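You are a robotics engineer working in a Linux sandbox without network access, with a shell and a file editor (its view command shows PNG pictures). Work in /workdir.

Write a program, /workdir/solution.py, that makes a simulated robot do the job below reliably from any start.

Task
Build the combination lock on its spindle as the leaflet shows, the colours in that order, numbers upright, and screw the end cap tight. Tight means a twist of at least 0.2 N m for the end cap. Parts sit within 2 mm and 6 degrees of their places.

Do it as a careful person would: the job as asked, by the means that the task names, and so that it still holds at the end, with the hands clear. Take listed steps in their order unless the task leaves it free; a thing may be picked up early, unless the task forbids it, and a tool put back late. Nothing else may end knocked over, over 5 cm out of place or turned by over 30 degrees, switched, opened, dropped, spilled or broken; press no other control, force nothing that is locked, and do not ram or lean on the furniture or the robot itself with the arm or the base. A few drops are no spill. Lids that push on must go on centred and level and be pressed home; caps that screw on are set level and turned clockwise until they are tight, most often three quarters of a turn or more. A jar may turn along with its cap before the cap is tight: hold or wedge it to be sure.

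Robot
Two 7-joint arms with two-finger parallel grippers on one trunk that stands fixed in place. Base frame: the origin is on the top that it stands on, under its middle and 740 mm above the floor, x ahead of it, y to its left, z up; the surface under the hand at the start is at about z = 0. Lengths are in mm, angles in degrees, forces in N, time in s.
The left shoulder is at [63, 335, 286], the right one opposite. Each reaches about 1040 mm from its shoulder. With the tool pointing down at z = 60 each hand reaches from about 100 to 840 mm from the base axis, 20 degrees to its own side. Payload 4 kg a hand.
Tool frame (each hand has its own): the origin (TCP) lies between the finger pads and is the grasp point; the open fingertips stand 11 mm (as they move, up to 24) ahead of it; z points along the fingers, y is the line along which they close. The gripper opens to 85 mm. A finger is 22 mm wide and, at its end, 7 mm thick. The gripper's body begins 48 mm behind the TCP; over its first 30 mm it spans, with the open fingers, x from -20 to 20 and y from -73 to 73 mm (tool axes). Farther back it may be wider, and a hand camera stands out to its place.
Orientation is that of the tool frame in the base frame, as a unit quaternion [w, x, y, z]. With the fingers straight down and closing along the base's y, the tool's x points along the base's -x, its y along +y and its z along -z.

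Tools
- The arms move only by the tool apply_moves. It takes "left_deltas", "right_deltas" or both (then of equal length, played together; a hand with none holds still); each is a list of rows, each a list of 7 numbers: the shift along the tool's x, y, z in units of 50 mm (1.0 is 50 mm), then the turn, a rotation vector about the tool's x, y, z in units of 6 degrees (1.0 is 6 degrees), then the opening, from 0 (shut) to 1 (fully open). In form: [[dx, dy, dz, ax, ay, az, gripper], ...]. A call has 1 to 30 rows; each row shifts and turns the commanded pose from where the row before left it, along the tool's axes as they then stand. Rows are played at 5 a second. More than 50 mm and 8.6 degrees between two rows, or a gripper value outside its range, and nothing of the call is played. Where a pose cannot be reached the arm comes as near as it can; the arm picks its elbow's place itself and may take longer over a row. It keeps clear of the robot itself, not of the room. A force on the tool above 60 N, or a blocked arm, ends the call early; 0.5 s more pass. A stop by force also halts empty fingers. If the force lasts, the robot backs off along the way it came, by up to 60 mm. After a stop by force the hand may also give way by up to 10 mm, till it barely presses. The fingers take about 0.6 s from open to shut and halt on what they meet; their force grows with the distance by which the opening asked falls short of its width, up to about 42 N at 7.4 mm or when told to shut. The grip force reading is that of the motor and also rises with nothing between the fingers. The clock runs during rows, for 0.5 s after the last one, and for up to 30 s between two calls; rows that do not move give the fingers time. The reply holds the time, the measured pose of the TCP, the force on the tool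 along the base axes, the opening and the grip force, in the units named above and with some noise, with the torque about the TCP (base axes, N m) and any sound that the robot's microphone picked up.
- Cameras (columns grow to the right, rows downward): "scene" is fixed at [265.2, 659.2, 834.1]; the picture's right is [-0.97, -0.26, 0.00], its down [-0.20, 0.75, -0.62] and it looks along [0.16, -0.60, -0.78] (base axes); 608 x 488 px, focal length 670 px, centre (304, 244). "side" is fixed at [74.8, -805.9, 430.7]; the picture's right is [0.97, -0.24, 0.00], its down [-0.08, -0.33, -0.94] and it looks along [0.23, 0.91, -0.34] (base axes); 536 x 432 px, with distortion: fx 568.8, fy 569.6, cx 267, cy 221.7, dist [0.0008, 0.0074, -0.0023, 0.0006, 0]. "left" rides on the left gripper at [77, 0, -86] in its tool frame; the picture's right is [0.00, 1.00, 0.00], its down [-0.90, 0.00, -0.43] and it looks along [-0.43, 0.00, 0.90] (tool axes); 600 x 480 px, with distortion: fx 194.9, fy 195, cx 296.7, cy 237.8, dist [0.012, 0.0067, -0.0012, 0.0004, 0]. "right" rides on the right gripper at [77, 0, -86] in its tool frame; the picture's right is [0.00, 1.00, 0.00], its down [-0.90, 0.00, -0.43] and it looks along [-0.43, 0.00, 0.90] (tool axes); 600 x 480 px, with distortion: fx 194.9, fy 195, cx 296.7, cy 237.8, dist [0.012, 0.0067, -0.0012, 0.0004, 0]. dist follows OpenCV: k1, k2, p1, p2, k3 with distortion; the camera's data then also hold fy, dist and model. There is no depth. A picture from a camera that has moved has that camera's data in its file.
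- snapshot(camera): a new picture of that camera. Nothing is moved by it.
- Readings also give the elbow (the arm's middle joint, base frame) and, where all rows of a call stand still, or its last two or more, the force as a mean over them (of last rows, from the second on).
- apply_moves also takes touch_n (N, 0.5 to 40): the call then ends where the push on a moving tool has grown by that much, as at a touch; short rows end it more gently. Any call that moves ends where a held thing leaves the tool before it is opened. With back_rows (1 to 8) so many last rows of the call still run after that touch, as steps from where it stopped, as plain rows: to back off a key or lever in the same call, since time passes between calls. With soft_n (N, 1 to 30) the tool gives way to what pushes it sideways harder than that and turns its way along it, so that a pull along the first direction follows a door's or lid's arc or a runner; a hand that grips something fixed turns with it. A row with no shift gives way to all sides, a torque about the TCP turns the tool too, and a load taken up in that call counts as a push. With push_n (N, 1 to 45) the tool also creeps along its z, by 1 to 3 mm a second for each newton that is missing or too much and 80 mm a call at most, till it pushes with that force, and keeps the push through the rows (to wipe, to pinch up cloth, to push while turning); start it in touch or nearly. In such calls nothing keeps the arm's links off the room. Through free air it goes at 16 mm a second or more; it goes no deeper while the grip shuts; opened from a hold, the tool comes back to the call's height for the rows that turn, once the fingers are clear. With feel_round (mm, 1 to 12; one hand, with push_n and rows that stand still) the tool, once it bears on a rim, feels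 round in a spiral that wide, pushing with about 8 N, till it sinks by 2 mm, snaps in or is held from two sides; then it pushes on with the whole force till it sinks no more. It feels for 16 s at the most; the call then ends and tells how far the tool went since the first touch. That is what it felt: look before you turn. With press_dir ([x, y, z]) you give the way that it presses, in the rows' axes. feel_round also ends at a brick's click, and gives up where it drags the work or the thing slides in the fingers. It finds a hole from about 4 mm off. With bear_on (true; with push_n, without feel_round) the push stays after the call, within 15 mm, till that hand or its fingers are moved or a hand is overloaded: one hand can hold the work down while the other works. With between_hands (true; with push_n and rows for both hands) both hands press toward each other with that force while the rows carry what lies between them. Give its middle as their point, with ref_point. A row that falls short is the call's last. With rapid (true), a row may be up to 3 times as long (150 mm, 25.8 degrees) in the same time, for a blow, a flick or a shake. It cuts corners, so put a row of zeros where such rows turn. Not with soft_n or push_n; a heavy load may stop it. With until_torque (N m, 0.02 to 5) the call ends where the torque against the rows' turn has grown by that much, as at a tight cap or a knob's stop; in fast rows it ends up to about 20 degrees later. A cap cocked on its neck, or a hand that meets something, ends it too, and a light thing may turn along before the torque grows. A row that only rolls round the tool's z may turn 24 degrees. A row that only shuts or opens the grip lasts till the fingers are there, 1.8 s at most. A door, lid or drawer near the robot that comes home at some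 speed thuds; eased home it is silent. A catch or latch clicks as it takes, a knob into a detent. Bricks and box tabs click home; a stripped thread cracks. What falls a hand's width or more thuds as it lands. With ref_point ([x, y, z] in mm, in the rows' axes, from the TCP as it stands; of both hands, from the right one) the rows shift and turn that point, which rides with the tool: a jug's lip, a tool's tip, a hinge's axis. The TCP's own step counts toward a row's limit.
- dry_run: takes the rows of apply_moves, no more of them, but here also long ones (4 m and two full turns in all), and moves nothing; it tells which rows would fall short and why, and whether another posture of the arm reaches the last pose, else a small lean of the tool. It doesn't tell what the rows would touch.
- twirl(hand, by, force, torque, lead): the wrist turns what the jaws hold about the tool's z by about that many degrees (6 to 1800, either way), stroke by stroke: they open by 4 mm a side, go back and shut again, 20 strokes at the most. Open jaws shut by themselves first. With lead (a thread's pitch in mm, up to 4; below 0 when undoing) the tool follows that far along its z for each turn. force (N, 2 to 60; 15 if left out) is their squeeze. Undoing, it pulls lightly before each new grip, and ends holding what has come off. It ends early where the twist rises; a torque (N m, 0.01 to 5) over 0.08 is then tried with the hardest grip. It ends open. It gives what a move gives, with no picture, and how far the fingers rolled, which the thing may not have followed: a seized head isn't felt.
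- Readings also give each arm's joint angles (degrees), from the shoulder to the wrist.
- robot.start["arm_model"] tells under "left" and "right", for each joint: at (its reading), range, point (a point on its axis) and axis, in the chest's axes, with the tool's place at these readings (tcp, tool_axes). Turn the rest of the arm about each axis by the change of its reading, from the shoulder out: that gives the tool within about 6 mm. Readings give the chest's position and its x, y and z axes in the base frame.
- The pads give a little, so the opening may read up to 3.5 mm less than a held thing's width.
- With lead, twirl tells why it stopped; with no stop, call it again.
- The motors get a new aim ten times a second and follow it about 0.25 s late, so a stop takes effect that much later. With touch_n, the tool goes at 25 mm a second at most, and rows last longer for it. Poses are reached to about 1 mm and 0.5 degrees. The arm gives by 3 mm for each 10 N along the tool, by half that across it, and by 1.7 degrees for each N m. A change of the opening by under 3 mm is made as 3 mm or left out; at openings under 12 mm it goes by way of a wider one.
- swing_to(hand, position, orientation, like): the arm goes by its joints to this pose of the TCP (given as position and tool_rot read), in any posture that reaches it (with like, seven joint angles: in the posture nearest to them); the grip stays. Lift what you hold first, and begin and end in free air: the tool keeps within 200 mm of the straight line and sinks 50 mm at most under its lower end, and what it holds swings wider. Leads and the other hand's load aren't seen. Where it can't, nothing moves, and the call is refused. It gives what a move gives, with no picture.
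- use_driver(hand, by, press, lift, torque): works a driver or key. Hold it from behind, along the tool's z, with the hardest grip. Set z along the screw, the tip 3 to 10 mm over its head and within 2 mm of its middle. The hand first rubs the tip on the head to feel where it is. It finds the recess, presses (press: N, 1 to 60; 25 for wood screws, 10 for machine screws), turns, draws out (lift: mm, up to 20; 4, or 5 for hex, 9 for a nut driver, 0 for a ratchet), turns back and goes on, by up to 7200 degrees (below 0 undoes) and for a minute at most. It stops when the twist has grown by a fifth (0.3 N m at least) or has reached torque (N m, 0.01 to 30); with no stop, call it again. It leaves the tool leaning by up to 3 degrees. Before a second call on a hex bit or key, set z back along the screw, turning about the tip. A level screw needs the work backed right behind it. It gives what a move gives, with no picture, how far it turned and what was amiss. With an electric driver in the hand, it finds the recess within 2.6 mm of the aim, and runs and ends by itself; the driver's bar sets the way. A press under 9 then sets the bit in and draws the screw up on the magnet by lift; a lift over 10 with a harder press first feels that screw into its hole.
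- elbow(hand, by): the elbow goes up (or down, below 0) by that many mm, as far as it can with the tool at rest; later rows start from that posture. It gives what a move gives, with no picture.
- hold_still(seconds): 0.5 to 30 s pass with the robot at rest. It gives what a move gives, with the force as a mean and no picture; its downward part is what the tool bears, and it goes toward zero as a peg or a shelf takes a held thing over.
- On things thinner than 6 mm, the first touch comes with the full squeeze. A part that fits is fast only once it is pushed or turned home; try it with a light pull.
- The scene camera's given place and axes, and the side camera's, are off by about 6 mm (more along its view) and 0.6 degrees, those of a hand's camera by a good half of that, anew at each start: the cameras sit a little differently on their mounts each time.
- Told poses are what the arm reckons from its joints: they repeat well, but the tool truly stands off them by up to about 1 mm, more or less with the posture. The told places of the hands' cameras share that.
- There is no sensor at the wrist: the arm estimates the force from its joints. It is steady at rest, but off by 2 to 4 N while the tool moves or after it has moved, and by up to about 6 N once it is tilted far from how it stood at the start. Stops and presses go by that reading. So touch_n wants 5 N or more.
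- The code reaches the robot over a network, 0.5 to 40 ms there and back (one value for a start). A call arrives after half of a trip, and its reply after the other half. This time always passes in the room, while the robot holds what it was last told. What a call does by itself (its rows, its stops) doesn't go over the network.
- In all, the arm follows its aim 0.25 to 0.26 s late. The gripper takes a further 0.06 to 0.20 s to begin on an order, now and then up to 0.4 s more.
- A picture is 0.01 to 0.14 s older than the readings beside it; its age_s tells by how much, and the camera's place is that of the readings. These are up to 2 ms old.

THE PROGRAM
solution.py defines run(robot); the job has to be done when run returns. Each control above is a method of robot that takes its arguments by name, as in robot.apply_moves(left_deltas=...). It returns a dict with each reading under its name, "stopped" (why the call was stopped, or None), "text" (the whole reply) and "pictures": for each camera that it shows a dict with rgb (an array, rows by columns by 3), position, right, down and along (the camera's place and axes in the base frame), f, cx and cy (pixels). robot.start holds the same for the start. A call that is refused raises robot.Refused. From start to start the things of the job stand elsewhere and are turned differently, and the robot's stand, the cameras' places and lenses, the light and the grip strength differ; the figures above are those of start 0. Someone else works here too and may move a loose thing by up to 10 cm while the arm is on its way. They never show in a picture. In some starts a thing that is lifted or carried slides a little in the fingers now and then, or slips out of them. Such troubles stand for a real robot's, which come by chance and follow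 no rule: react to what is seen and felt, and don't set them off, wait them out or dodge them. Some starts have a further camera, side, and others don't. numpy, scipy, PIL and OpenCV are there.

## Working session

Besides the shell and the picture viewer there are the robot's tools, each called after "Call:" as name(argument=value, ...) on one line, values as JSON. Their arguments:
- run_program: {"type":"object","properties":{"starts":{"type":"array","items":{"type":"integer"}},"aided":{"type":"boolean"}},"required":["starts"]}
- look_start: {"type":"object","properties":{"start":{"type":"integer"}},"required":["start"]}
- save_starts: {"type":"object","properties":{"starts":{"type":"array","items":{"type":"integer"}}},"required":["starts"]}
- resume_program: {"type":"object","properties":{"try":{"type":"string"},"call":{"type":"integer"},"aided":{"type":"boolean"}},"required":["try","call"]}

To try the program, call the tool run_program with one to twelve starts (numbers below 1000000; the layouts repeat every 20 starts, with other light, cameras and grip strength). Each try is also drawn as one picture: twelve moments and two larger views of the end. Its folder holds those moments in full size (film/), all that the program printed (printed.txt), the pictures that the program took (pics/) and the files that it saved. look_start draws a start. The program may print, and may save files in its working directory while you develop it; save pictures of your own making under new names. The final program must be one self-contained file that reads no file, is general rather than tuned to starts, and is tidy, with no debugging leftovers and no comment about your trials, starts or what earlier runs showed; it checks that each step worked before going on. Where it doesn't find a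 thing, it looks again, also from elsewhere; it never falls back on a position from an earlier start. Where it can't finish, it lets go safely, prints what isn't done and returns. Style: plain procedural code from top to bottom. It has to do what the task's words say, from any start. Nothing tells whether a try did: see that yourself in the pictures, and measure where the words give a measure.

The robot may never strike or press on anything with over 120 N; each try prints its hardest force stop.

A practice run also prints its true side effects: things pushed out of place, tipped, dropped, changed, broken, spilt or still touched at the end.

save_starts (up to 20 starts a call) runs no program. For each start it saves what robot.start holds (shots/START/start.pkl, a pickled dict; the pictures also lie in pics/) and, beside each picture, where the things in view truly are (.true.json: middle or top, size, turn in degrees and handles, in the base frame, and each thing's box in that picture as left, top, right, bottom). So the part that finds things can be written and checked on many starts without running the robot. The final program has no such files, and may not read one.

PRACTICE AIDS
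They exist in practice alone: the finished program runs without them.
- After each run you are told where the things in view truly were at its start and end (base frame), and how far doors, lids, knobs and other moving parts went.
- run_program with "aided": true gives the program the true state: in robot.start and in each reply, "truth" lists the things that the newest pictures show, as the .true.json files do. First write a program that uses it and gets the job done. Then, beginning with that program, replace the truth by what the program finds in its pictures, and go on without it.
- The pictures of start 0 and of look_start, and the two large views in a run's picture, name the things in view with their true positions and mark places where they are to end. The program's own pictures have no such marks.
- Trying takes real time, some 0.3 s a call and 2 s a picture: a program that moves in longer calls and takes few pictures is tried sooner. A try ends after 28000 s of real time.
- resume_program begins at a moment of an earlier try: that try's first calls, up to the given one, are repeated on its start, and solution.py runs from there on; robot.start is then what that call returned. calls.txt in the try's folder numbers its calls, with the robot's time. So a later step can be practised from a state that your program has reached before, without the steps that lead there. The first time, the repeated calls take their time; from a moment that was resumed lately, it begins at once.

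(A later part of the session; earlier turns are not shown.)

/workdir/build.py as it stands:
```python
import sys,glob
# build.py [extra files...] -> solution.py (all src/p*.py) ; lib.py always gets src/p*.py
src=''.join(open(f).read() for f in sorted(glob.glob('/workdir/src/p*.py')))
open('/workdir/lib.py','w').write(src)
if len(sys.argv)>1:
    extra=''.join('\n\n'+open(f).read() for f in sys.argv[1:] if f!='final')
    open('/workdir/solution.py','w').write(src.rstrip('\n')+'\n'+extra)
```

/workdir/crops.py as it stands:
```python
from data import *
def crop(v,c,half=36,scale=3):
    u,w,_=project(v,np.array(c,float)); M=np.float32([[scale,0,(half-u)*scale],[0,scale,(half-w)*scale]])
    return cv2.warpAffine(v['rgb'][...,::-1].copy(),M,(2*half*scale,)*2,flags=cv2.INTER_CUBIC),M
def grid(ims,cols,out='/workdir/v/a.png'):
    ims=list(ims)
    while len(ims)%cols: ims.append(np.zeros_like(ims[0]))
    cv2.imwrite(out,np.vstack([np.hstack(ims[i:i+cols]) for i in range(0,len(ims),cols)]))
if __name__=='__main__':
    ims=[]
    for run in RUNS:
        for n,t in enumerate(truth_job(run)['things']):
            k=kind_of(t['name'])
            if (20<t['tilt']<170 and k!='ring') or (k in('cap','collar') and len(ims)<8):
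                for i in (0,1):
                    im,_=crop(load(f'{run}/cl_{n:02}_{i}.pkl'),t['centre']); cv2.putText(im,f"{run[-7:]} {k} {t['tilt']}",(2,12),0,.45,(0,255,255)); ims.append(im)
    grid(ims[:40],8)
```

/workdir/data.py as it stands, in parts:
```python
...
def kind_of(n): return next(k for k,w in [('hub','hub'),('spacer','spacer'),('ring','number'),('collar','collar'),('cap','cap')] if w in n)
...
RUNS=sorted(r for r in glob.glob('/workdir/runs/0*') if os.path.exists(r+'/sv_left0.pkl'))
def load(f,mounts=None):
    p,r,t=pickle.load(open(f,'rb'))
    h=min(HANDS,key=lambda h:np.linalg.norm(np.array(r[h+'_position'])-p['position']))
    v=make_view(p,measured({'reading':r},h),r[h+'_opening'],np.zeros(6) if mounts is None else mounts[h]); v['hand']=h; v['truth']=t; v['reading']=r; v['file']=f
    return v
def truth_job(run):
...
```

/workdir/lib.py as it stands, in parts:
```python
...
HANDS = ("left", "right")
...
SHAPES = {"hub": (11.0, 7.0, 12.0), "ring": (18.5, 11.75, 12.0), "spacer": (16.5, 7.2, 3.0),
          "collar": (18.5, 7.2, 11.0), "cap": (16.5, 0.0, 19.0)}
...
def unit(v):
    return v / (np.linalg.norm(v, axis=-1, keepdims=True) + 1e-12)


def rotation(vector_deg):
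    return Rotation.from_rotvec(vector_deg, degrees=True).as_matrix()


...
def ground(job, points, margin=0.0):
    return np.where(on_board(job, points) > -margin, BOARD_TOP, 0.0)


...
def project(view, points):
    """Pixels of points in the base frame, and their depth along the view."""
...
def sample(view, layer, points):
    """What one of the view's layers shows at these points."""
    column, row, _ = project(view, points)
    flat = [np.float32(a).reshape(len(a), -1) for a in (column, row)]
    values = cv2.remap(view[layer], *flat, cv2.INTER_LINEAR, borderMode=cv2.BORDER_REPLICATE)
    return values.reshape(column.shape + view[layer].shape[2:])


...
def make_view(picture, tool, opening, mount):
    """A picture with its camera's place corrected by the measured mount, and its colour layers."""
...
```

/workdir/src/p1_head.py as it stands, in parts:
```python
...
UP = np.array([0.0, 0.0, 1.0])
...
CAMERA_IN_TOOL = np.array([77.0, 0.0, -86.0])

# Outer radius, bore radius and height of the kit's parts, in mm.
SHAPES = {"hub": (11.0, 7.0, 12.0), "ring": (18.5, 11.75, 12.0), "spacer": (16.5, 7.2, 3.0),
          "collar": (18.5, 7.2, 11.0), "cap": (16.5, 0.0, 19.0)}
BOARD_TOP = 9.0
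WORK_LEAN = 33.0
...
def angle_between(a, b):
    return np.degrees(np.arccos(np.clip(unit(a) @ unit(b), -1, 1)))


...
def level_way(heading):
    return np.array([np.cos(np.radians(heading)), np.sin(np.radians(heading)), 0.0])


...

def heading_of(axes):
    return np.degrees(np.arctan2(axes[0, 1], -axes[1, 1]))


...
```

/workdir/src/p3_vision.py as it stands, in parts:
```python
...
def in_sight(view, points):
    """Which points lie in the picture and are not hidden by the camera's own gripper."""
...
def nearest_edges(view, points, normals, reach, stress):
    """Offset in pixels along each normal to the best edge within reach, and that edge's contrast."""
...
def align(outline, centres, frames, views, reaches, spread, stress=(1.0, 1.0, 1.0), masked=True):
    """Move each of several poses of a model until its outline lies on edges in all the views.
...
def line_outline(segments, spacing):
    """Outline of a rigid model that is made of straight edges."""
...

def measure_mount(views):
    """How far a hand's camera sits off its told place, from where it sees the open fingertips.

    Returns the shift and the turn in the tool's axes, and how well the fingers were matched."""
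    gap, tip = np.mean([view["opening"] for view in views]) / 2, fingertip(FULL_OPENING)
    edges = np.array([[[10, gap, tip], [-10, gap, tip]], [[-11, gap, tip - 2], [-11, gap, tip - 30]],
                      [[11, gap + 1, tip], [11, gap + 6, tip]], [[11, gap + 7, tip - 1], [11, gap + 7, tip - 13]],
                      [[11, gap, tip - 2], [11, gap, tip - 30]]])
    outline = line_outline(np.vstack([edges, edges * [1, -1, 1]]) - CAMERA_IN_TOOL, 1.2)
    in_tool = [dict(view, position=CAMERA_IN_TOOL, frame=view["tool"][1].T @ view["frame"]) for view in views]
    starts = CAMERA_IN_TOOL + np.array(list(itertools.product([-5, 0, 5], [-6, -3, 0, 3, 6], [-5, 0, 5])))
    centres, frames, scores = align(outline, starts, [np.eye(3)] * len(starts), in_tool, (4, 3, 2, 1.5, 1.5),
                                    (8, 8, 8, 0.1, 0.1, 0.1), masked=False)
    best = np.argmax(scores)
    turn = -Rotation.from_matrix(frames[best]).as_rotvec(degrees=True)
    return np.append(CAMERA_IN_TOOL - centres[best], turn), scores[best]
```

View /workdir/v/a.png

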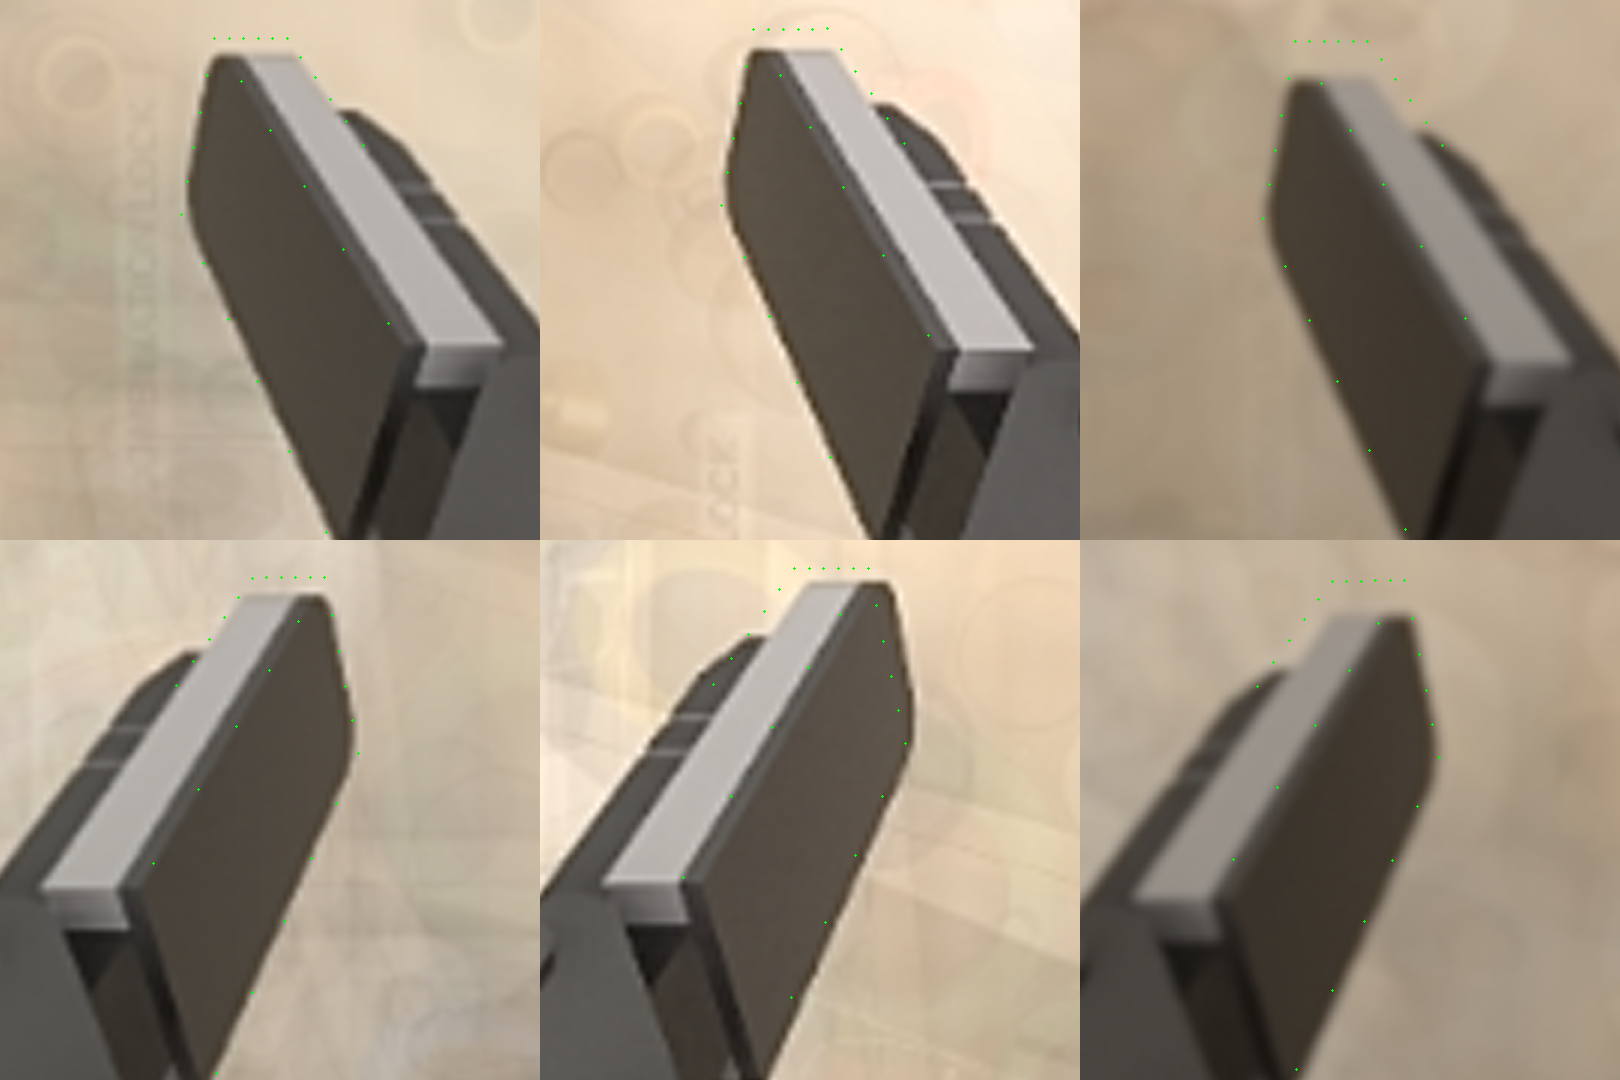

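```bash
cd /workdir; python3 - <<'E'
s=open('src/p3_vision.py').read()
i=s.index('def measure_mount(')
s=s[:i]+'''def tube_outline(outer, bore, low, high, count=28):
    """Outline of a tube that reaches from `low` to `high` along the z axis of its frame."""
    angles = (np.arange(count) + 0.5) * 2 * np.pi / count
    cos, sin = np.cos(angles)[:, None], np.sin(angles)[:, None]
    length = high - low
    levels = np.linspace(-0.5, 0.5, int(length / 2.5) + 2)[1:-1, None] * length

    def outline(centres, frames, eye):
        axis = frames[:, None, :, 2]
        middle = centres[:, None] + axis * (low + high) / 2
        rise = np.sum((eye - middle) * axis, axis=-1, keepdims=True)
        axis, rise = axis * np.where(rise < 0, -1, 1), np.abs(rise)
        toward = eye - middle - rise * axis
        reach = np.linalg.norm(toward, axis=-1, keepdims=True)
        toward = unit(toward)
        aside = np.cross(axis, toward)
        radial, round_way = cos * toward + sin * aside, cos * aside - sin * toward
        pixel = np.hypot(rise, reach) / 195
        slant = length / (rise + length / 2)
        everywhere = np.ones(radial.shape[:2] + (1,), bool)
        curves = [(middle + axis * length / 2 + outer * radial, round_way, everywhere),
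                  (middle - axis * length / 2 + outer * radial, round_way, (reach * cos - outer) * slant > 1.5 * pixel)]
        if bore:
            through = np.linalg.norm(bore * radial + (reach * toward - bore * radial) * slant, axis=-1, keepdims=True)
            curves += [(middle + axis * length / 2 + bore * radial, round_way, everywhere & (rise > 0.25 * reach)),
                       (middle - axis * length / 2 + bore * radial, round_way, through < bore - 1.5 * pixel)]
        graze = np.minimum(outer / (reach + 1e-6), 1.0)
        for side in (-1, 1):
            points = middle + outer * (graze * toward + side * np.sqrt(1 - graze ** 2) * aside) + levels * axis
            curves.append((points, axis + 0 * points, (reach * slant > 3 * pixel) & (graze < 0.9) & (levels == levels)))
        points, tangents, shown = (np.concatenate(parts, axis=1) for parts in zip(*curves))
        return points, tangents, shown[..., 0]

    return outline


'''+s[i:]
open('src/p3_vision.py','w').write(s)
E
python3 build.py; cat > an2.py <<'E'
# reference mounts from truth
from crops import *
def rows_for(v,t,reach):
    k=kind_of(t['name']); R,r,H=SHAPES[k]; c=np.array(t['centre'],float)
    if k=='spacer': c[2]=18.5
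    if k=='collar': c[2]=14.5
    pts,tan,sh=tube_outline(R,r,-H/2,H/2)(c[None],np.eye(3)[None],v['position'])
    sh=sh&in_sight(v,pts)
    if sh.sum()<40: return None
    n=unit(np.cross(tan,pts-v['position'])); gap,con,px=nearest_edges(v,pts,n,reach,(1,1,1))
    w=(sh*con**2/(con**2+.07**2)/(1+(gap/(.35*reach))**2)**2)[0]
    ax=v['tool'][1]; n=n[0]; arm=pts[0]-v['position']
    J=-np.c_[n@ax,np.cross(arm,n)@ax*np.pi/180]/px[0][:,None]
    return J,gap[0],w
M={}
for run in RUNS:
    fs=sorted(glob.glob(f'{run}/cl_*.pkl')+glob.glob(f'{run}/sv_*.pkl')); base=[load(f) for f in fs]
    for h in HANDS:
        m=np.zeros(6)
        for reach in (7,7,5,5,4,3,3,2,2,1.5,1.5):
            A=np.diag([1/9]*3+[1/.1]*3)*1.; b=-A@m; n=0
            for v0 in base:
                if v0['hand']!=h: continue
                v=dict(v0); ax=v['tool'][1]; v['position']=v0['position']+ax@m[:3]; v['frame']=rotation(ax@m[3:])@v0['frame']
                for t in v['truth']:
                    if t['tilt']==0 and kind_of(t['name']) in('ring','spacer','collar') and np.linalg.norm(v['position']-t['centre'])<380:
                        o=rows_for(v,t,reach)
                        if o: J,g,w=o; w=w*.1; A+=(J.T*w)@J; b+=J.T@(w*g); n+=1
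            m=m+np.linalg.solve(A,b)
        M.setdefault(run,{})[h]=m; print(run[-7:],h,m,n,np.sqrt(np.diag(np.linalg.inv(A))))
pickle.dump(M,open('mounts_ref.pkl','wb'))
E
time python3 an2.py
```

```text
_start2 left [-0.55 -0.16  1.04 -0.03  0.01 -0.07] 71 [0.36 0.36 0.2  0.1  0.11 0.07]
_start2 right [ 0.65 -2.62  1.02  0.25  0.13  0.19] 33 [0.54 0.59 0.4  0.15 0.17 0.11]
_start8 left [ 1.68 -1.83 -6.56 -0.28 -0.12  0.2 ] 62 [0.41 0.4  0.23 0.09 0.1  0.07]
_start8 right [ 1.16 -0.36 -2.89 -0.   -0.35 -0.2 ] 79 [0.37 0.3  0.19 0.08 0.12 0.06]
_start1 left [-2.54 -0.88  1.41 -0.06  0.37 -0.03] 70 [0.34 0.32 0.21 0.08 0.1  0.06]
_start1 right [ 1.48 -1.74 -0.84 -0.31 -0.19 -0.32] 47 [0.34 0.38 0.26 0.1  0.1  0.07]
start11 left [ 1.23  0.8   2.66 -0.12  0.33 -0.17] 34 [0.41 0.41 0.26 0.1  0.11 0.08]
start11 right [-4.43 -3.29  3.48 -0.01  0.34 -0.11] 67 [0.38 0.37 0.24 0.11 0.12 0.08]
start17 left [-2.89  0.44  4.   -0.28  0.37  0.05] 65 [0.35 0.35 0.23 0.09 0.11 0.07]
start17 right [-1.16 -0.35 -0.71 -0.22  0.02 -0.16] 13 [0.69 0.8  0.7  0.19 0.17 0.18]
start18 left [ 2.32 -2.8   0.87  0.23  0.09 -0.1 ] 45 [0.4  0.42 0.27 0.11 0.11 0.08]
start18 right [-1.53  2.1  -0.98 -0.16 -0.49 -0.07] 54 [0.39 0.41 0.27 0.1  0.11 0.09]
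_start5 left [0. 0. 0. 0. 0. 0.] 0 [3.   3.   3.   0.32 0.32 0.32]
_start5 right [0.71 5.14 4.06 0.55 0.06 0.06] 78 [0.42 0.42 0.31 0.11 0.14 0.09]
_start7 left [-1.12  4.53  2.84 -0.03 -0.43  0.35] 93 [0.28 0.27 0.17 0.07 0.09 0.05]
_start7 right [-1.48  1.19  7.47 -0.15 -0.05  0.1 ] 13 [0.64 0.68 0.54 0.16 0.17 0.15]
_start8 left [ 3.44 -1.44 -5.64 -0.14 -0.39  0.25] 91 [0.32 0.31 0.18 0.08 0.09 0.06]
_start8 right [ 1.73 -0.15 -2.98 -0.01 -0.45 -0.1 ] 20 [0.61 0.7  0.48 0.17 0.19 0.13]
_start9 left [ 1.05 -1.   -0.59  0.18 -0.31 -0.16] 50 [0.42 0.4  0.28 0.11 0.13 0.09]
_start9 right [ 0.58  1.18 -3.64 -0.11  0.15  0.05] 18 [0.87 0.74 0.64 0.16 0.17 0.18]
real	0m11.966s
user	0m11.586s
sys	0m0.507s
```

```bash
cd /workdir; cat > an3.py <<'E'
from crops import *
M=pickle.load(open('mounts_ref.pkl','rb'))
AV=[]
for run in RUNS:
    vs=[load(f) for f in sorted(glob.glob(f'{run}/cl_*.pkl')+glob.glob(f'{run}/sv_*.pkl'))]
    for h in HANDS:
        w=[v for v in vs if v['hand']==h]
        if len(w)<8: continue
        rgb=np.mean([x['rgb'] for x in w],0)
        pic=pickle.load(open(w[0]['file'],'rb'))[0]; pic['rgb']=rgb
        AV.append((run,h,pic,w[0]['tool'],np.mean([x['opening'] for x in w]),M[run][h]))
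pickle.dump(AV,open('avg.pkl','wb'))
def rect(v,kind,sg):
    p,ax=v['tool']; gap=v['opening']/2
    zz,uu=np.meshgrid(np.arange(16,-34,-.1),np.arange(-15,15,.1),indexing='ij')
    P=np.stack([11+0*uu,sg*(gap+uu),zz] if kind==0 else [uu,sg*gap+0*uu,zz],-1)
    t=sample(v,'tones',p+P@ax.T)[...,0]; return t/t.mean()
ims=[]
for kind in (0,1):
    for sg in (1,-1):
        a=np.mean([rect(make_view(pic,tool,op,m),kind,sg) for run,h,pic,tool,op,m in AV],0)
        im=cv2.cvtColor(np.uint8(np.clip(a*120,0,255)),cv2.COLOR_GRAY2BGR)
        for z in range(-30,16,5): im[int((16-z)*10),::6]=(0,255,0) if z%10==0 else (0,120,255)
        for u in range(-10,15,5): im[::6,int((u+15)*10)]=(0,255,0) if u==0 else (0,120,255)
        ims.append(cv2.resize(im,None,fx=1.4,fy=1.4))
grid(ims,4); print([round(a[4],1) for a in AV])
E
python3 an3.py
```

```text
[np.float64(85.2), np.float64(85.2), np.float64(85.2), np.float64(85.2), np.float64(85.3), np.float64(85.3), np.float64(85.2), np.float64(85.2), np.float64(85.2), np.float64(85.2), np.float64(85.1), np.float64(85.1), np.float64(85.1), np.float64(85.1), np.float64(85.2), np.float64(85.2), np.float64(85.2), np.float64(85.2), np.float64(85.2), np.float64(85.2)]
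```

View /workdir/v/a.png

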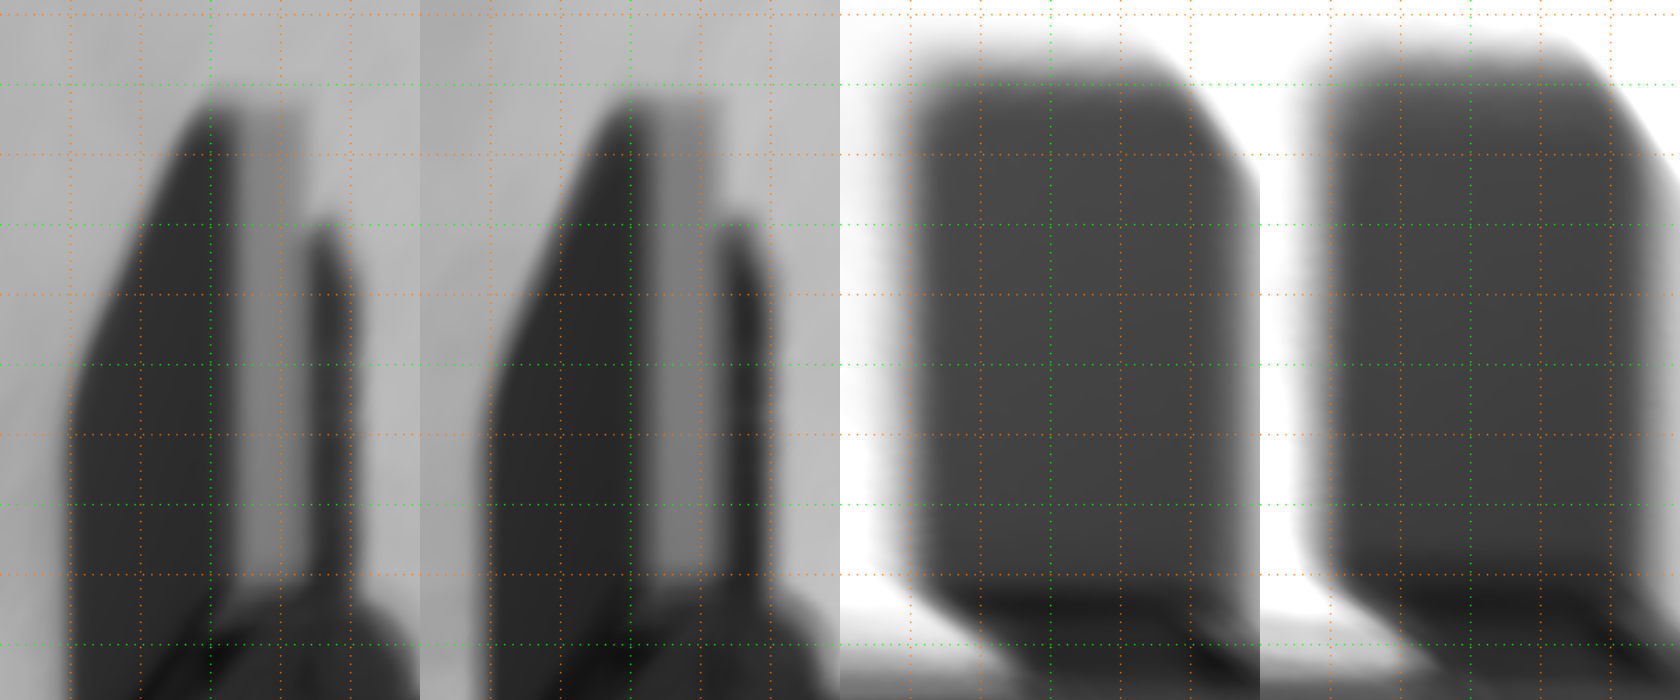

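```bash
cd /workdir; python3 - <<'E'
s=open('src/p3_vision.py').read()
i=s.index('def measure_mount(')
s=s[:i]+'''def measure_mount(views):
    """How far a hand's camera sits off its told place, from where it sees the open finger pads.

    Returns the shift and the turn in the tool's axes, and how well the pads were matched."""
    edges = PAD_EDGES + [0, views[0]["opening"] / 2, 0]
    outline = line_outline(np.vstack([edges, edges * [1, -1, 1]]) - CAMERA_IN_TOOL, 1.0)
    frame = np.mean([view["tool"][1].T @ view["frame"] for view in views], axis=0)
    blend = dict(views[0], position=CAMERA_IN_TOOL, frame=frame, tones=np.mean([view["tones"] for view in views], axis=0))
    starts = CAMERA_IN_TOOL + np.array(list(itertools.product(np.arange(-8, 9, 2), repeat=3)))
    centres, frames, scores = align(outline, starts, [np.eye(3)] * len(starts), [blend], (3, 2, 1.5, 1.5, 1.5),
                                    (8, 8, 8, 0.15, 0.15, 0.3), masked=False)
    best = np.argmax(scores)
    turn = -Rotation.from_matrix(frames[best]).as_rotvec(degrees=True)
    return np.append(CAMERA_IN_TOOL - centres[best], turn), scores[best]


'''
open('src/p3_vision.py','w').write(s)
s=open('src/p1_head.py').read()
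s=s.replace('''
# Outer radius''','''# Edges of an open finger pad that its camera sees, with y counted from the pad's face.
PAD_EDGES = np.array([[[7, 0, 11.0], [-7, 0, 11.0]], [[-10.5, 0, 6], [-10.5, 0, -22]],
                      [[11, 1.6, 7], [11, 1.6, -23]], [[11, 6.7, -2], [11, 6.7, -23]],
                      [[11, 2.2, -25.8], [11, 6.2, -25.8]], [[11, 0, 9.0], [11, 6, 9.0]]])

# Outer radius''')
open('src/p1_head.py','w').write(s)
E
python3 build.py; cat > an4.py <<'E'
from crops import *
AV=pickle.load(open('avg.pkl','rb'))
E0=lib.PAD_EDGES.copy(); dirs=np.array([[0,0,1],[1,0,0],[0,1,0],[0,1,0],[0,0,1],[0,0,1.]])
def at_tip(m): return m[:3]+np.cross(np.radians(m[3:]),[-77,0,100])
for it in range(3):
    D=[];G=[]
    for run,h,pic,tool,op,m0 in AV:
        m,sc=measure_mount([make_view(pic,tool,op,np.zeros(6))])
        D.append(np.r_[at_tip(m)-at_tip(m0),m[3:]-m0[3:],sc])
        v=make_view(pic,tool,op,m); p,ax=v['tool']; g=[]
        for e,d in zip(lib.PAD_EDGES+[0,op/2,0],dirs):
            gg=[]
            for sg in (1,-1):
                P=(e[0]+np.linspace(0.1,.9,9)[:,None]*(e[1]-e[0]))*[1,sg,1]; W=p+P@ax.T
                n=unit(np.cross(ax@((e[1]-e[0])*[1,sg,1]),W-v['position']))
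                gap,con,px=nearest_edges(v,W[None],n[None],2,(1,1,1))
                gg.append(np.median(gap[0]*px[0]/(n@(ax@(d*[1,sg,1])))))
            g.append(np.mean(gg))
        G.append(g)
    D=np.array(D);G=np.array(G); off=np.median(D,0)
    print('diff to ref',off,'sd',D.std(0),'minscore',D[:,6].min()); print(' edge gaps',np.median(G,0),G.std(0))
    lib.PAD_EDGES=lib.PAD_EDGES+(np.median(G,0)[:,None]*dirs)[:,None]-off[:3]*[1,0,1]
print(D); print(lib.PAD_EDGES.round(2).tolist())
E
time python3 an4.py
```

```text
diff to ref [-0.01 -0.2  -0.12  0.03  0.    0.04  0.88] sd [0.63 0.59 1.23 0.2  0.27 0.13 0.01] minscore 0.8523562720847624
 edge gaps [ 0.37 -0.1  -0.    0.07 -0.05 -0.74] [0.14 0.17 0.06 0.03 0.05 0.21]
diff to ref [-0.04 -0.19  0.07  0.02  0.01  0.05  0.92] sd [0.63 0.57 1.23 0.2  0.27 0.13 0.02] minscore 0.8770968181499857
 edge gaps [-0.01 -0.01 -0.   -0.01 -0.02  0.07] [0.08 0.15 0.07 0.04 0.11 0.13]
diff to ref [-0.   -0.19  0.01  0.02  0.02  0.05  0.92] sd [0.63 0.57 1.23 0.2  0.27 0.13 0.02] minscore 0.8751131332271619
 edge gaps [ 0.01 -0.01 -0.   -0.   -0.01  0.01] [0.09 0.15 0.07 0.04 0.1  0.14]
[[-0.35  0.29  0.15  0.01  0.02  0.1   0.89]
 [ 0.09 -1.27 -0.03 -0.24 -0.1  -0.29  0.9 ]
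 [ 1.14 -0.97 -0.72  0.21  0.08 -0.09  0.93]
 [-0.4   0.39  0.12  0.05  0.33 -0.02  0.93]
 [ 0.48  0.75  0.51 -0.03 -0.36  0.18  0.93]
 [-0.15  0.17 -0.42  0.24  0.17  0.22  0.92]
 [-0.11 -0.59  0.01  0.07 -0.3   0.18  0.93]
 [ 1.1   0.79  0.01  0.01 -0.31  0.08  0.9 ]
 [ 0.73 -0.37  0.43  0.16 -0.36  0.13  0.93]
 [ 0.46  0.47 -0.95  0.29 -0.02 -0.1   0.93]
 [-0.47 -0.46  1.2  -0.21 -0.06  0.01  0.89]
 [-0.09 -0.01  0.32  0.11  0.48  0.08  0.9 ]
 [ 1.41  0.33 -2.79  0.    0.01 -0.08  0.88]
 [-0.56  0.2   3.82 -0.65 -0.08  0.06  0.93]
 [ 0.91 -0.4   0.59 -0.04  0.4  -0.1   0.9 ]
 [ 0.23 -0.54 -0.26  0.02  0.02  0.04  0.92]
 [-0.12 -1.02 -1.23  0.05  0.36 -0.07  0.92]
 [-0.62  0.28  0.49  0.09  0.44 -0.2   0.93]
 [-0.88 -0.4  -0.68 -0.2   0.32  0.11  0.93]
 [ 0.32 -0.37 -1.36  0.02 -0.13  0.14  0.91]]
[[[7.05, 0.0, 11.4], [-6.95, 0.0, 11.4]], [[-10.56, 0.0, 6.04], [-10.56, 0.0, -21.96]], [[11.05, 1.59, 7.04], [11.05, 1.59, -22.96]], [[11.05, 6.76, -1.96], [11.05, 6.76, -22.96]], [[11.05, 2.2, -25.84], [11.05, 6.2, -25.84]], [[11.05, 0.0, 8.37], [11.05, 6.0, 8.37]]]
real	1m3.911s
user	0m56.462s
sys	0m9.436s
```

```bash
cd /workdir; python3 - <<'E'
s=open('src/p1_head.py').read()
a=s.index('PAD_EDGES ='); b=s.index('\n# Outer radius')
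s=s[:a]+'''PAD_EDGES = np.array([[[7, 0, 11.4], [-7, 0, 11.4]], [[-10.6, 0, 6], [-10.6, 0, -22]],
                      [[11, 1.6, 7], [11, 1.6, -23]], [[11, 6.75, -2], [11, 6.75, -23]],
                      [[11, 2.2, -25.8], [11, 6.2, -25.8]], [[11, 0, 8.4], [11, 6, 8.4]]])
'''+s[b:]
s=s.replace('''def heading_of(''','''def upright_frame(axis):
    """The least turn that takes the vertical to this axis."""
    return rotation(unit(np.cross(UP, axis) + [1e-9, 0, 0]) * angle_between(UP, axis))


def heading_of(''')
open('src/p1_head.py','w').write(s)
E
cat > src/p4_find.py <<'E'
# ---------------------------------------------------------------- finding things

def part_outline(kind):
    outer, bore, height = SHAPES[kind]
    if kind == "cap":
        return tube_outline(outer - 0.3, 0.0, -height / 2, height / 2 - CAP_DOME)
    return tube_outline(outer, bore, -height / 2, height / 2)


def stress_for(kind):
    """Weights of lightness, redness and yellowness in edges; brass glints too much to trust its lightness."""
    return (0.5, 1.0, 1.3) if kind == "hub" else (1.0, 1.0, 1.0)


def gap_below(job, kind, centre, axis):
    """Height of a part's lowest point over the table or the board."""
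    outer, _, height = SHAPES[kind]
    rim = np.array([level_way(angle) * outer + UP * height * level for angle in range(0, 360, 12) for level in (-0.5, 0, 0.5)])
    points = centre + rim @ upright_frame(axis).T
    return np.min(points[:, 2] - ground(job, points, -2.0))


def fit_part(job, views, kind, near):
    """The pose near a place in which a part of this kind best explains the edges in the views."""
    outline, stress = part_outline(kind), stress_for(kind)
    ways = [UP] + [np.cos(np.radians(tilt)) * UP + np.sin(np.radians(tilt)) * level_way(heading)
                   for tilt, step in ((25, 60), (55, 45), (90, 45)) for heading in range(0, 360, step)]
    offsets = [np.zeros(3)] + [4.0 * level_way(heading) for heading in range(0, 360, 90)]
    frames = [upright_frame(way) for way in ways for _ in offsets]
    centres = [near + offset for _ in ways for offset in offsets]
    centres, frames, scores = align(outline, centres, frames, views, (5, 4, 3, 2), (5, 5, 4, 20, 20, 20), stress)
    best = np.argsort(-scores)[:12]
    centres, frames, scores = align(outline, centres[best], frames[best], views, (2, 2, 1.5, 1.5, 1.5),
                                    (3, 3, 3, 15, 15, 15), stress)
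    best = np.argmax(scores)
    return {"kind": kind, "centre": centres[best], "axis": frames[best][:, 2], "score": scores[best]}


E
sed -i 's/^BOARD_TOP = 9.0/CAP_DOME = 4.5\nBOARD_TOP = 9.0/' src/p1_head.py; python3 build.py
cat > an5.py <<'E'
from crops import *
M={}
for run in RUNS:
    M[run]={h:measure_mount([load(f) for f in sorted(glob.glob(f'{run}/sv_{h}*.pkl'))]) for h in HANDS}
    print(run[-7:],M[run]); M[run]={h:m[0] for h,m in M[run].items()}
pickle.dump(M,open('mounts.pkl','wb'))
E
python3 an5.py | sed 's/array//g;s/np.float64//g' | cut -c1-170
cat > an6.py <<'E'
from crops import *
import sys,time
M=pickle.load(open('mounts.pkl','rb')); rng=np.random.default_rng(0)
def overlay(v,p,half=36,scale=3):
    im,A=crop(v,p['centre'],half,scale)
    pts,_,sh=part_outline(p['kind'])(p['centre'][None],upright_frame(p['axis'])[None],v['position'])
    u,w,_=project(v,pts[sh])
    for a,b in zip(u,w): cv2.circle(im,(int(round(a*scale+A[0,2])),int(round(b*scale+A[1,2]))),0,(0,255,0),-1)
    return im
if __name__=='__main__':
  res={}; ims=[]; t0=time.time()
  for run in RUNS:
    if 'start5' in run: continue
    job=truth_job(run)
    for n,t in enumerate(job['things']):
        k=kind_of(t['name'])
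        if sys.argv[1:] and k not in sys.argv[1:]: continue
        vs=[load(f'{run}/cl_{n:02}_{i}.pkl',M[run]) for i in (0,1)]; c=np.array(t['centre'],float)
        if not all(in_sight(v,c) and np.linalg.norm(v['position']-c)<230 for v in vs): continue
        if not any(x['centre']==t['centre'] for x in vs[1]['truth']): continue
        p=fit_part(job,vs,k,np.r_[c[:2]+rng.normal(0,2,2),15])
        tilt=angle_between(p['axis'],UP); tilt=min(tilt,180-tilt); tt=min(t['tilt'],180-t['tilt'])
        e=np.r_[p['centre']-c,tilt-tt,p['score'],gap_below(job,k,p['centre'],p['axis'])]; res.setdefault(k,[]).append(e)
        if np.abs(e[:3]).max()>2.5 or abs(e[3])>6:
            print(run[-7:],n,k,tt,vs[0]['hand'],e); ims+=[overlay(v,p) for v in vs]
  for k,e in res.items(): e=np.array(e); print(k,len(e),'mean',e.mean(0),'sd',e.std(0),'minscore',e[:,4].min().round(2))
  print(time.time()-t0)
  if ims: grid(ims[:32],8)
E
python3 an6.py
```

```text
_start2 {'left': (([-0.97,  0.34,  1.18, -0.01,  0.02,  0.01]), (0.8824684969601448)), 'right': (([ 0.95, -4.88,  1.23,  0.03,  0.03, -0.17]), (0.8915120091290789))}
_start8 {'left': (([ 2.71, -2.55, -7.32, -0.07, -0.03,  0.15]), (0.910927329193827)), 'right': (([ 0.38,  0.34, -2.99,  0.03, -0.01, -0.19]), (0.9295354252045256))}
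_start1 {'left': (([-1.52,  0.01,  2.35, -0.1 , -0.  ,  0.2 ]), (0.9174117578982125)), 'right': (([ 0.96, -1.03, -1.47, -0.04, -0.01, -0.14]), (0.9221523126977879))}
start11 {'left': (([ 1.66,  0.63,  3.13, -0.03,  0.03, -0.06]), (0.9224502587679869)), 'right': (([-2.94, -2.23,  3.87, -0.03,  0.02,  0.  ]), (0.9054790585799318))}
start17 {'left': (([-1.63,  0.42,  4.84, -0.11,  0.01,  0.16]), (0.914548026589849)), 'right': (([-0.75,  0.64, -1.64,  0.06,  0.01, -0.25]), (0.9303346245198405))}
start18 {'left': (([ 1.99, -3.56,  2.23,  0.03,  0.03, -0.09]), (0.8704436570263157)), 'right': (([-2.57,  2.5 , -1.39, -0.05, -0.02, -0.01]), (0.895291671507047))}
_start5 {'left': (([ 1.61,  0.5 , -2.79, -0.03, -0.  , -0.06]), (0.7621473877287775)), 'right': (([ 0.37,  4.33,  8.14, -0.11, -0.01,  0.16]), (0.9280198412677956))}
_start7 {'left': (([-0.9 ,  3.89,  2.95, -0.06, -0.02,  0.24]), (0.8887412911960271)), 'right': (([-1.32,  0.7 ,  7.23, -0.12, -0.02,  0.15]), (0.9239493009194356))}
_start8 {'left': (([ 2.66, -2.63, -7.32, -0.05, -0.03,  0.1 ]), (0.9128239775982244)), 'right': (([ 0.37,  0.45, -3.  ,  0.01, -0.01, -0.14]), (0.9286118191044758))}
_start9 {'left': (([-0.41, -1.76, -1.67,  0.02,  0.01, -0.11]), (0.9292607681647203)), 'right': (([ 1.  ,  1.16, -4.88, -0.09,  0.01,  0.21]), (0.9137357325918063))}
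_start2 7 cap 0 left [-0.86  0.13  1.04 14.09  0.61 -2.18]
_start8 10 hub 40 left [ 1.46 -0.24  2.63 -4.2   0.53  2.17]
_start1 4 cap 0 left [-1.3   1.05  1.91 11.72  0.65 -0.74]
_start1 11 hub 0 right [ 0.03 -0.54  0.52  6.18  0.53 -0.62]
_start1 15 hub 0 right [-1.74 -1.91  4.54 29.08  0.39 -0.05]
start11 4 cap 0 left [-0.67  0.58  2.23 11.25  0.65 -0.3 ]
start17 4 cap 0 left [-0.33 -0.14  2.32 11.69  0.64 -0.32]
start17 5 hub 0 left [ 0.5   1.95  9.69 58.74  0.35  3.19]
start17 15 hub 0 right [ 0.26 -5.92  7.76 89.06  0.42  2.71]
start18 3 cap 0 left [-0.04 -0.68  0.98  6.9   0.67 -0.44]
start18 14 hub 0 right [-0.77  2.1   2.28 20.45  0.47 -1.18]
_start7 4 cap 0 left [-1.05 -1.64  2.29 14.55  0.62 -1.05]
_start7 7 spacer 0 left [-1.16 -1.26 -1.21  8.36  0.66  4.91]
_start7 12 hub 0 left [-0.6  -0.35 -2.26  8.98  0.51 -3.9 ]
_start7 15 hub 0 right [-0.07  1.59  7.82 41.29  0.37  2.07]
_start8 5 hub 0 left [ 2.95 -2.4   7.77  3.64  0.48  7.08]
_start8 7 cap 28 left [ 1.77 -0.33  0.45 -6.63  0.52  0.25]
_start8 10 hub 40 left [ -1.04  -2.11   1.05 -14.41   0.47   0.93]
_start9 13 hub 0 right [ 0.48 -0.69 -0.08  8.96  0.54 -1.71]
ring 44 mean [ 0.03 -0.37 -0.09  2.05  0.63 -0.98] sd [1.08 0.94 0.64 2.57 0.03 0.67] minscore 0.57
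collar 9 mean [-0.04 -0.2  -1.17  2.    0.63 -1.64] sd [0.74 1.2  0.73 2.4  0.05 0.84] minscore 0.54
hub 43 mean [ 0.12 -0.71  0.97  7.5   0.51 -0.18] sd [ 0.88  1.34  2.65 17.2   0.08  1.78] minscore 0.27
spacer 36 mean [-0.    0.1   0.15  2.71  0.73  7.87] sd [0.66 0.9  0.74 1.26 0.06 0.93] minscore 0.59
cap 9 mean [-0.08  0.02  1.21  7.55  0.6  -0.73] sd [1.09 0.78 1.23 6.67 0.08 1.03] minscore 0.39
29.83820414543152
```

View /workdir/v/a.png

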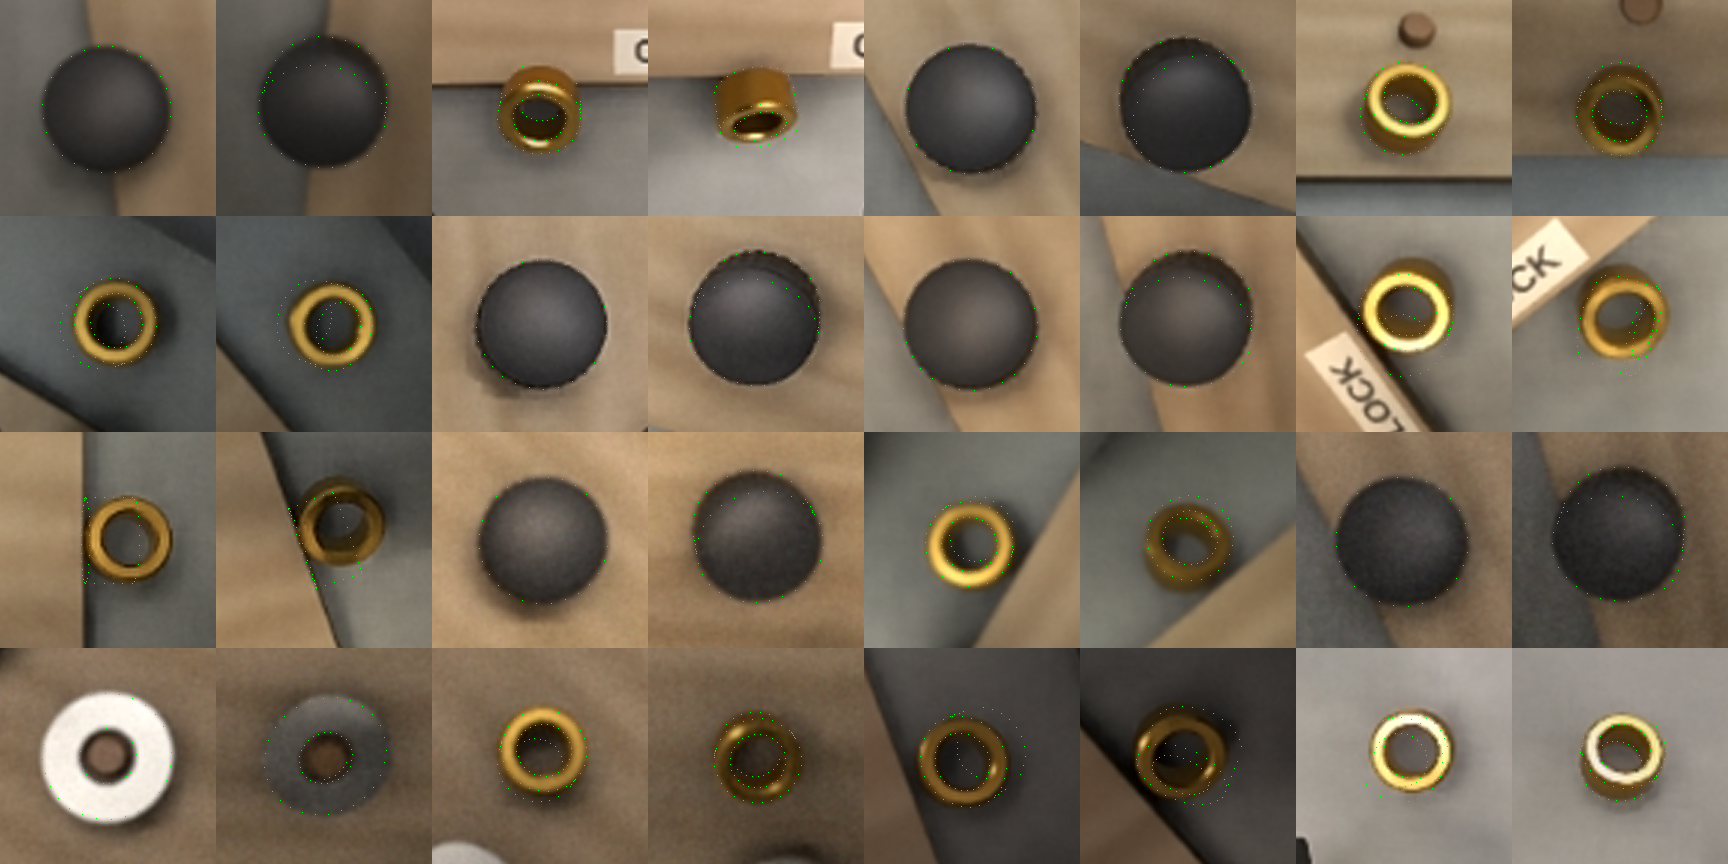

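```bash
cd /workdir; cat > an7.py <<'E'
from an6 import *
from scipy.optimize import minimize
S={}
for run in RUNS:
    if 'start5' in run: continue
    job=truth_job(run)
    for n,t in enumerate(job['things']):
        k=kind_of(t['name']); c=np.array(t['centre'],float)
        if len(S.get(k,[]))>=22 and not 10<t['tilt']<170: continue
        vs=[load(f'{run}/cl_{n:02}_{i}.pkl',M[run]) for i in (0,1)]
        if not all(in_sight(v,c) and np.linalg.norm(v['position']-c)<230 for v in vs): continue
        if not any(x['centre']==t['centre'] for x in vs[1]['truth']): continue
        flat=not 3<t['tilt']<170
        ax=UP if flat else fit_part(job,vs,k,c)['axis']
        ax=ax*np.sign(ax[2]+1e-9)
        for v in vs: v.pop('shades'); v.pop('truth')
        S.setdefault(k,[]).append((vs,c,ax,flat))
def ev(k,p,show=False):
    o=tube_outline(p[0],p[1] if k!='cap' else 0,p[2],p[3]); sc=[]; dz=[]
    for vs,c,ax,flat in S[k]:
        cc,f,s=align(o,[c],[upright_frame(ax)],vs,(3,2,1.5,1.5,1.5),(2,2,1.5)+((.3,)*3 if flat else (8,)*3),stress_for(k)); sc.append(s[0]); dz.append(cc[0][2]-c[2])
    return np.mean(sc),np.mean(dz)
for k in SHAPES:
    R,r,H=SHAPES[k]; p=np.array([R,r,-H/2,H/2-(4.5 if k=='cap' else 0)])
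    print(k,len(S[k]),ev(k,p))
    for it in range(2):
        for d in ([1,0,0,0],[0,1,0,0],[0,0,-1,1]):
            if k=='cap' and d[1]: continue
            d=np.array(d)*(.25 if not d[3] else .4); c=[(ev(k,p+i*d)[0],i) for i in range(-3,4)]; p=p+max(c)[1]*d
    print('   ',p,ev(k,p))
E
time python3 an7.py
```

```text
hub 25 (np.float64(0.5062664597333645), np.float64(-0.157649762343673))
    [10.5   7.25 -6.    6.  ] (np.float64(0.6224537115505143), np.float64(0.17674571918115767))
ring 26 (np.float64(0.5789690137664483), np.float64(-0.06209258897613045))
    [19.   11.75 -4.8   4.8 ] (np.float64(0.6774207255457744), np.float64(0.19184111404113996))
spacer 22 (np.float64(0.7122289569268275), np.float64(0.2716250649303538))
    [16.75  7.45 -1.1   1.1 ] (np.float64(0.7977989798627217), np.float64(0.24398016769175354))
collar 9 (np.float64(0.5826884380742259), np.float64(-0.6836399287138543))
    [18.5  7.2 -4.7  4.7] (np.float64(0.6067980148067729), np.float64(-0.35453396372440454))
cap 9 (np.float64(0.6040097667949905), np.float64(-0.08606206415322701))
    [16.5  0.  -9.5  5. ] (np.float64(0.6040097667949905), np.float64(-0.08606206415322701))
real	0m24.328s
user	0m23.399s
sys	0m1.283s
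```

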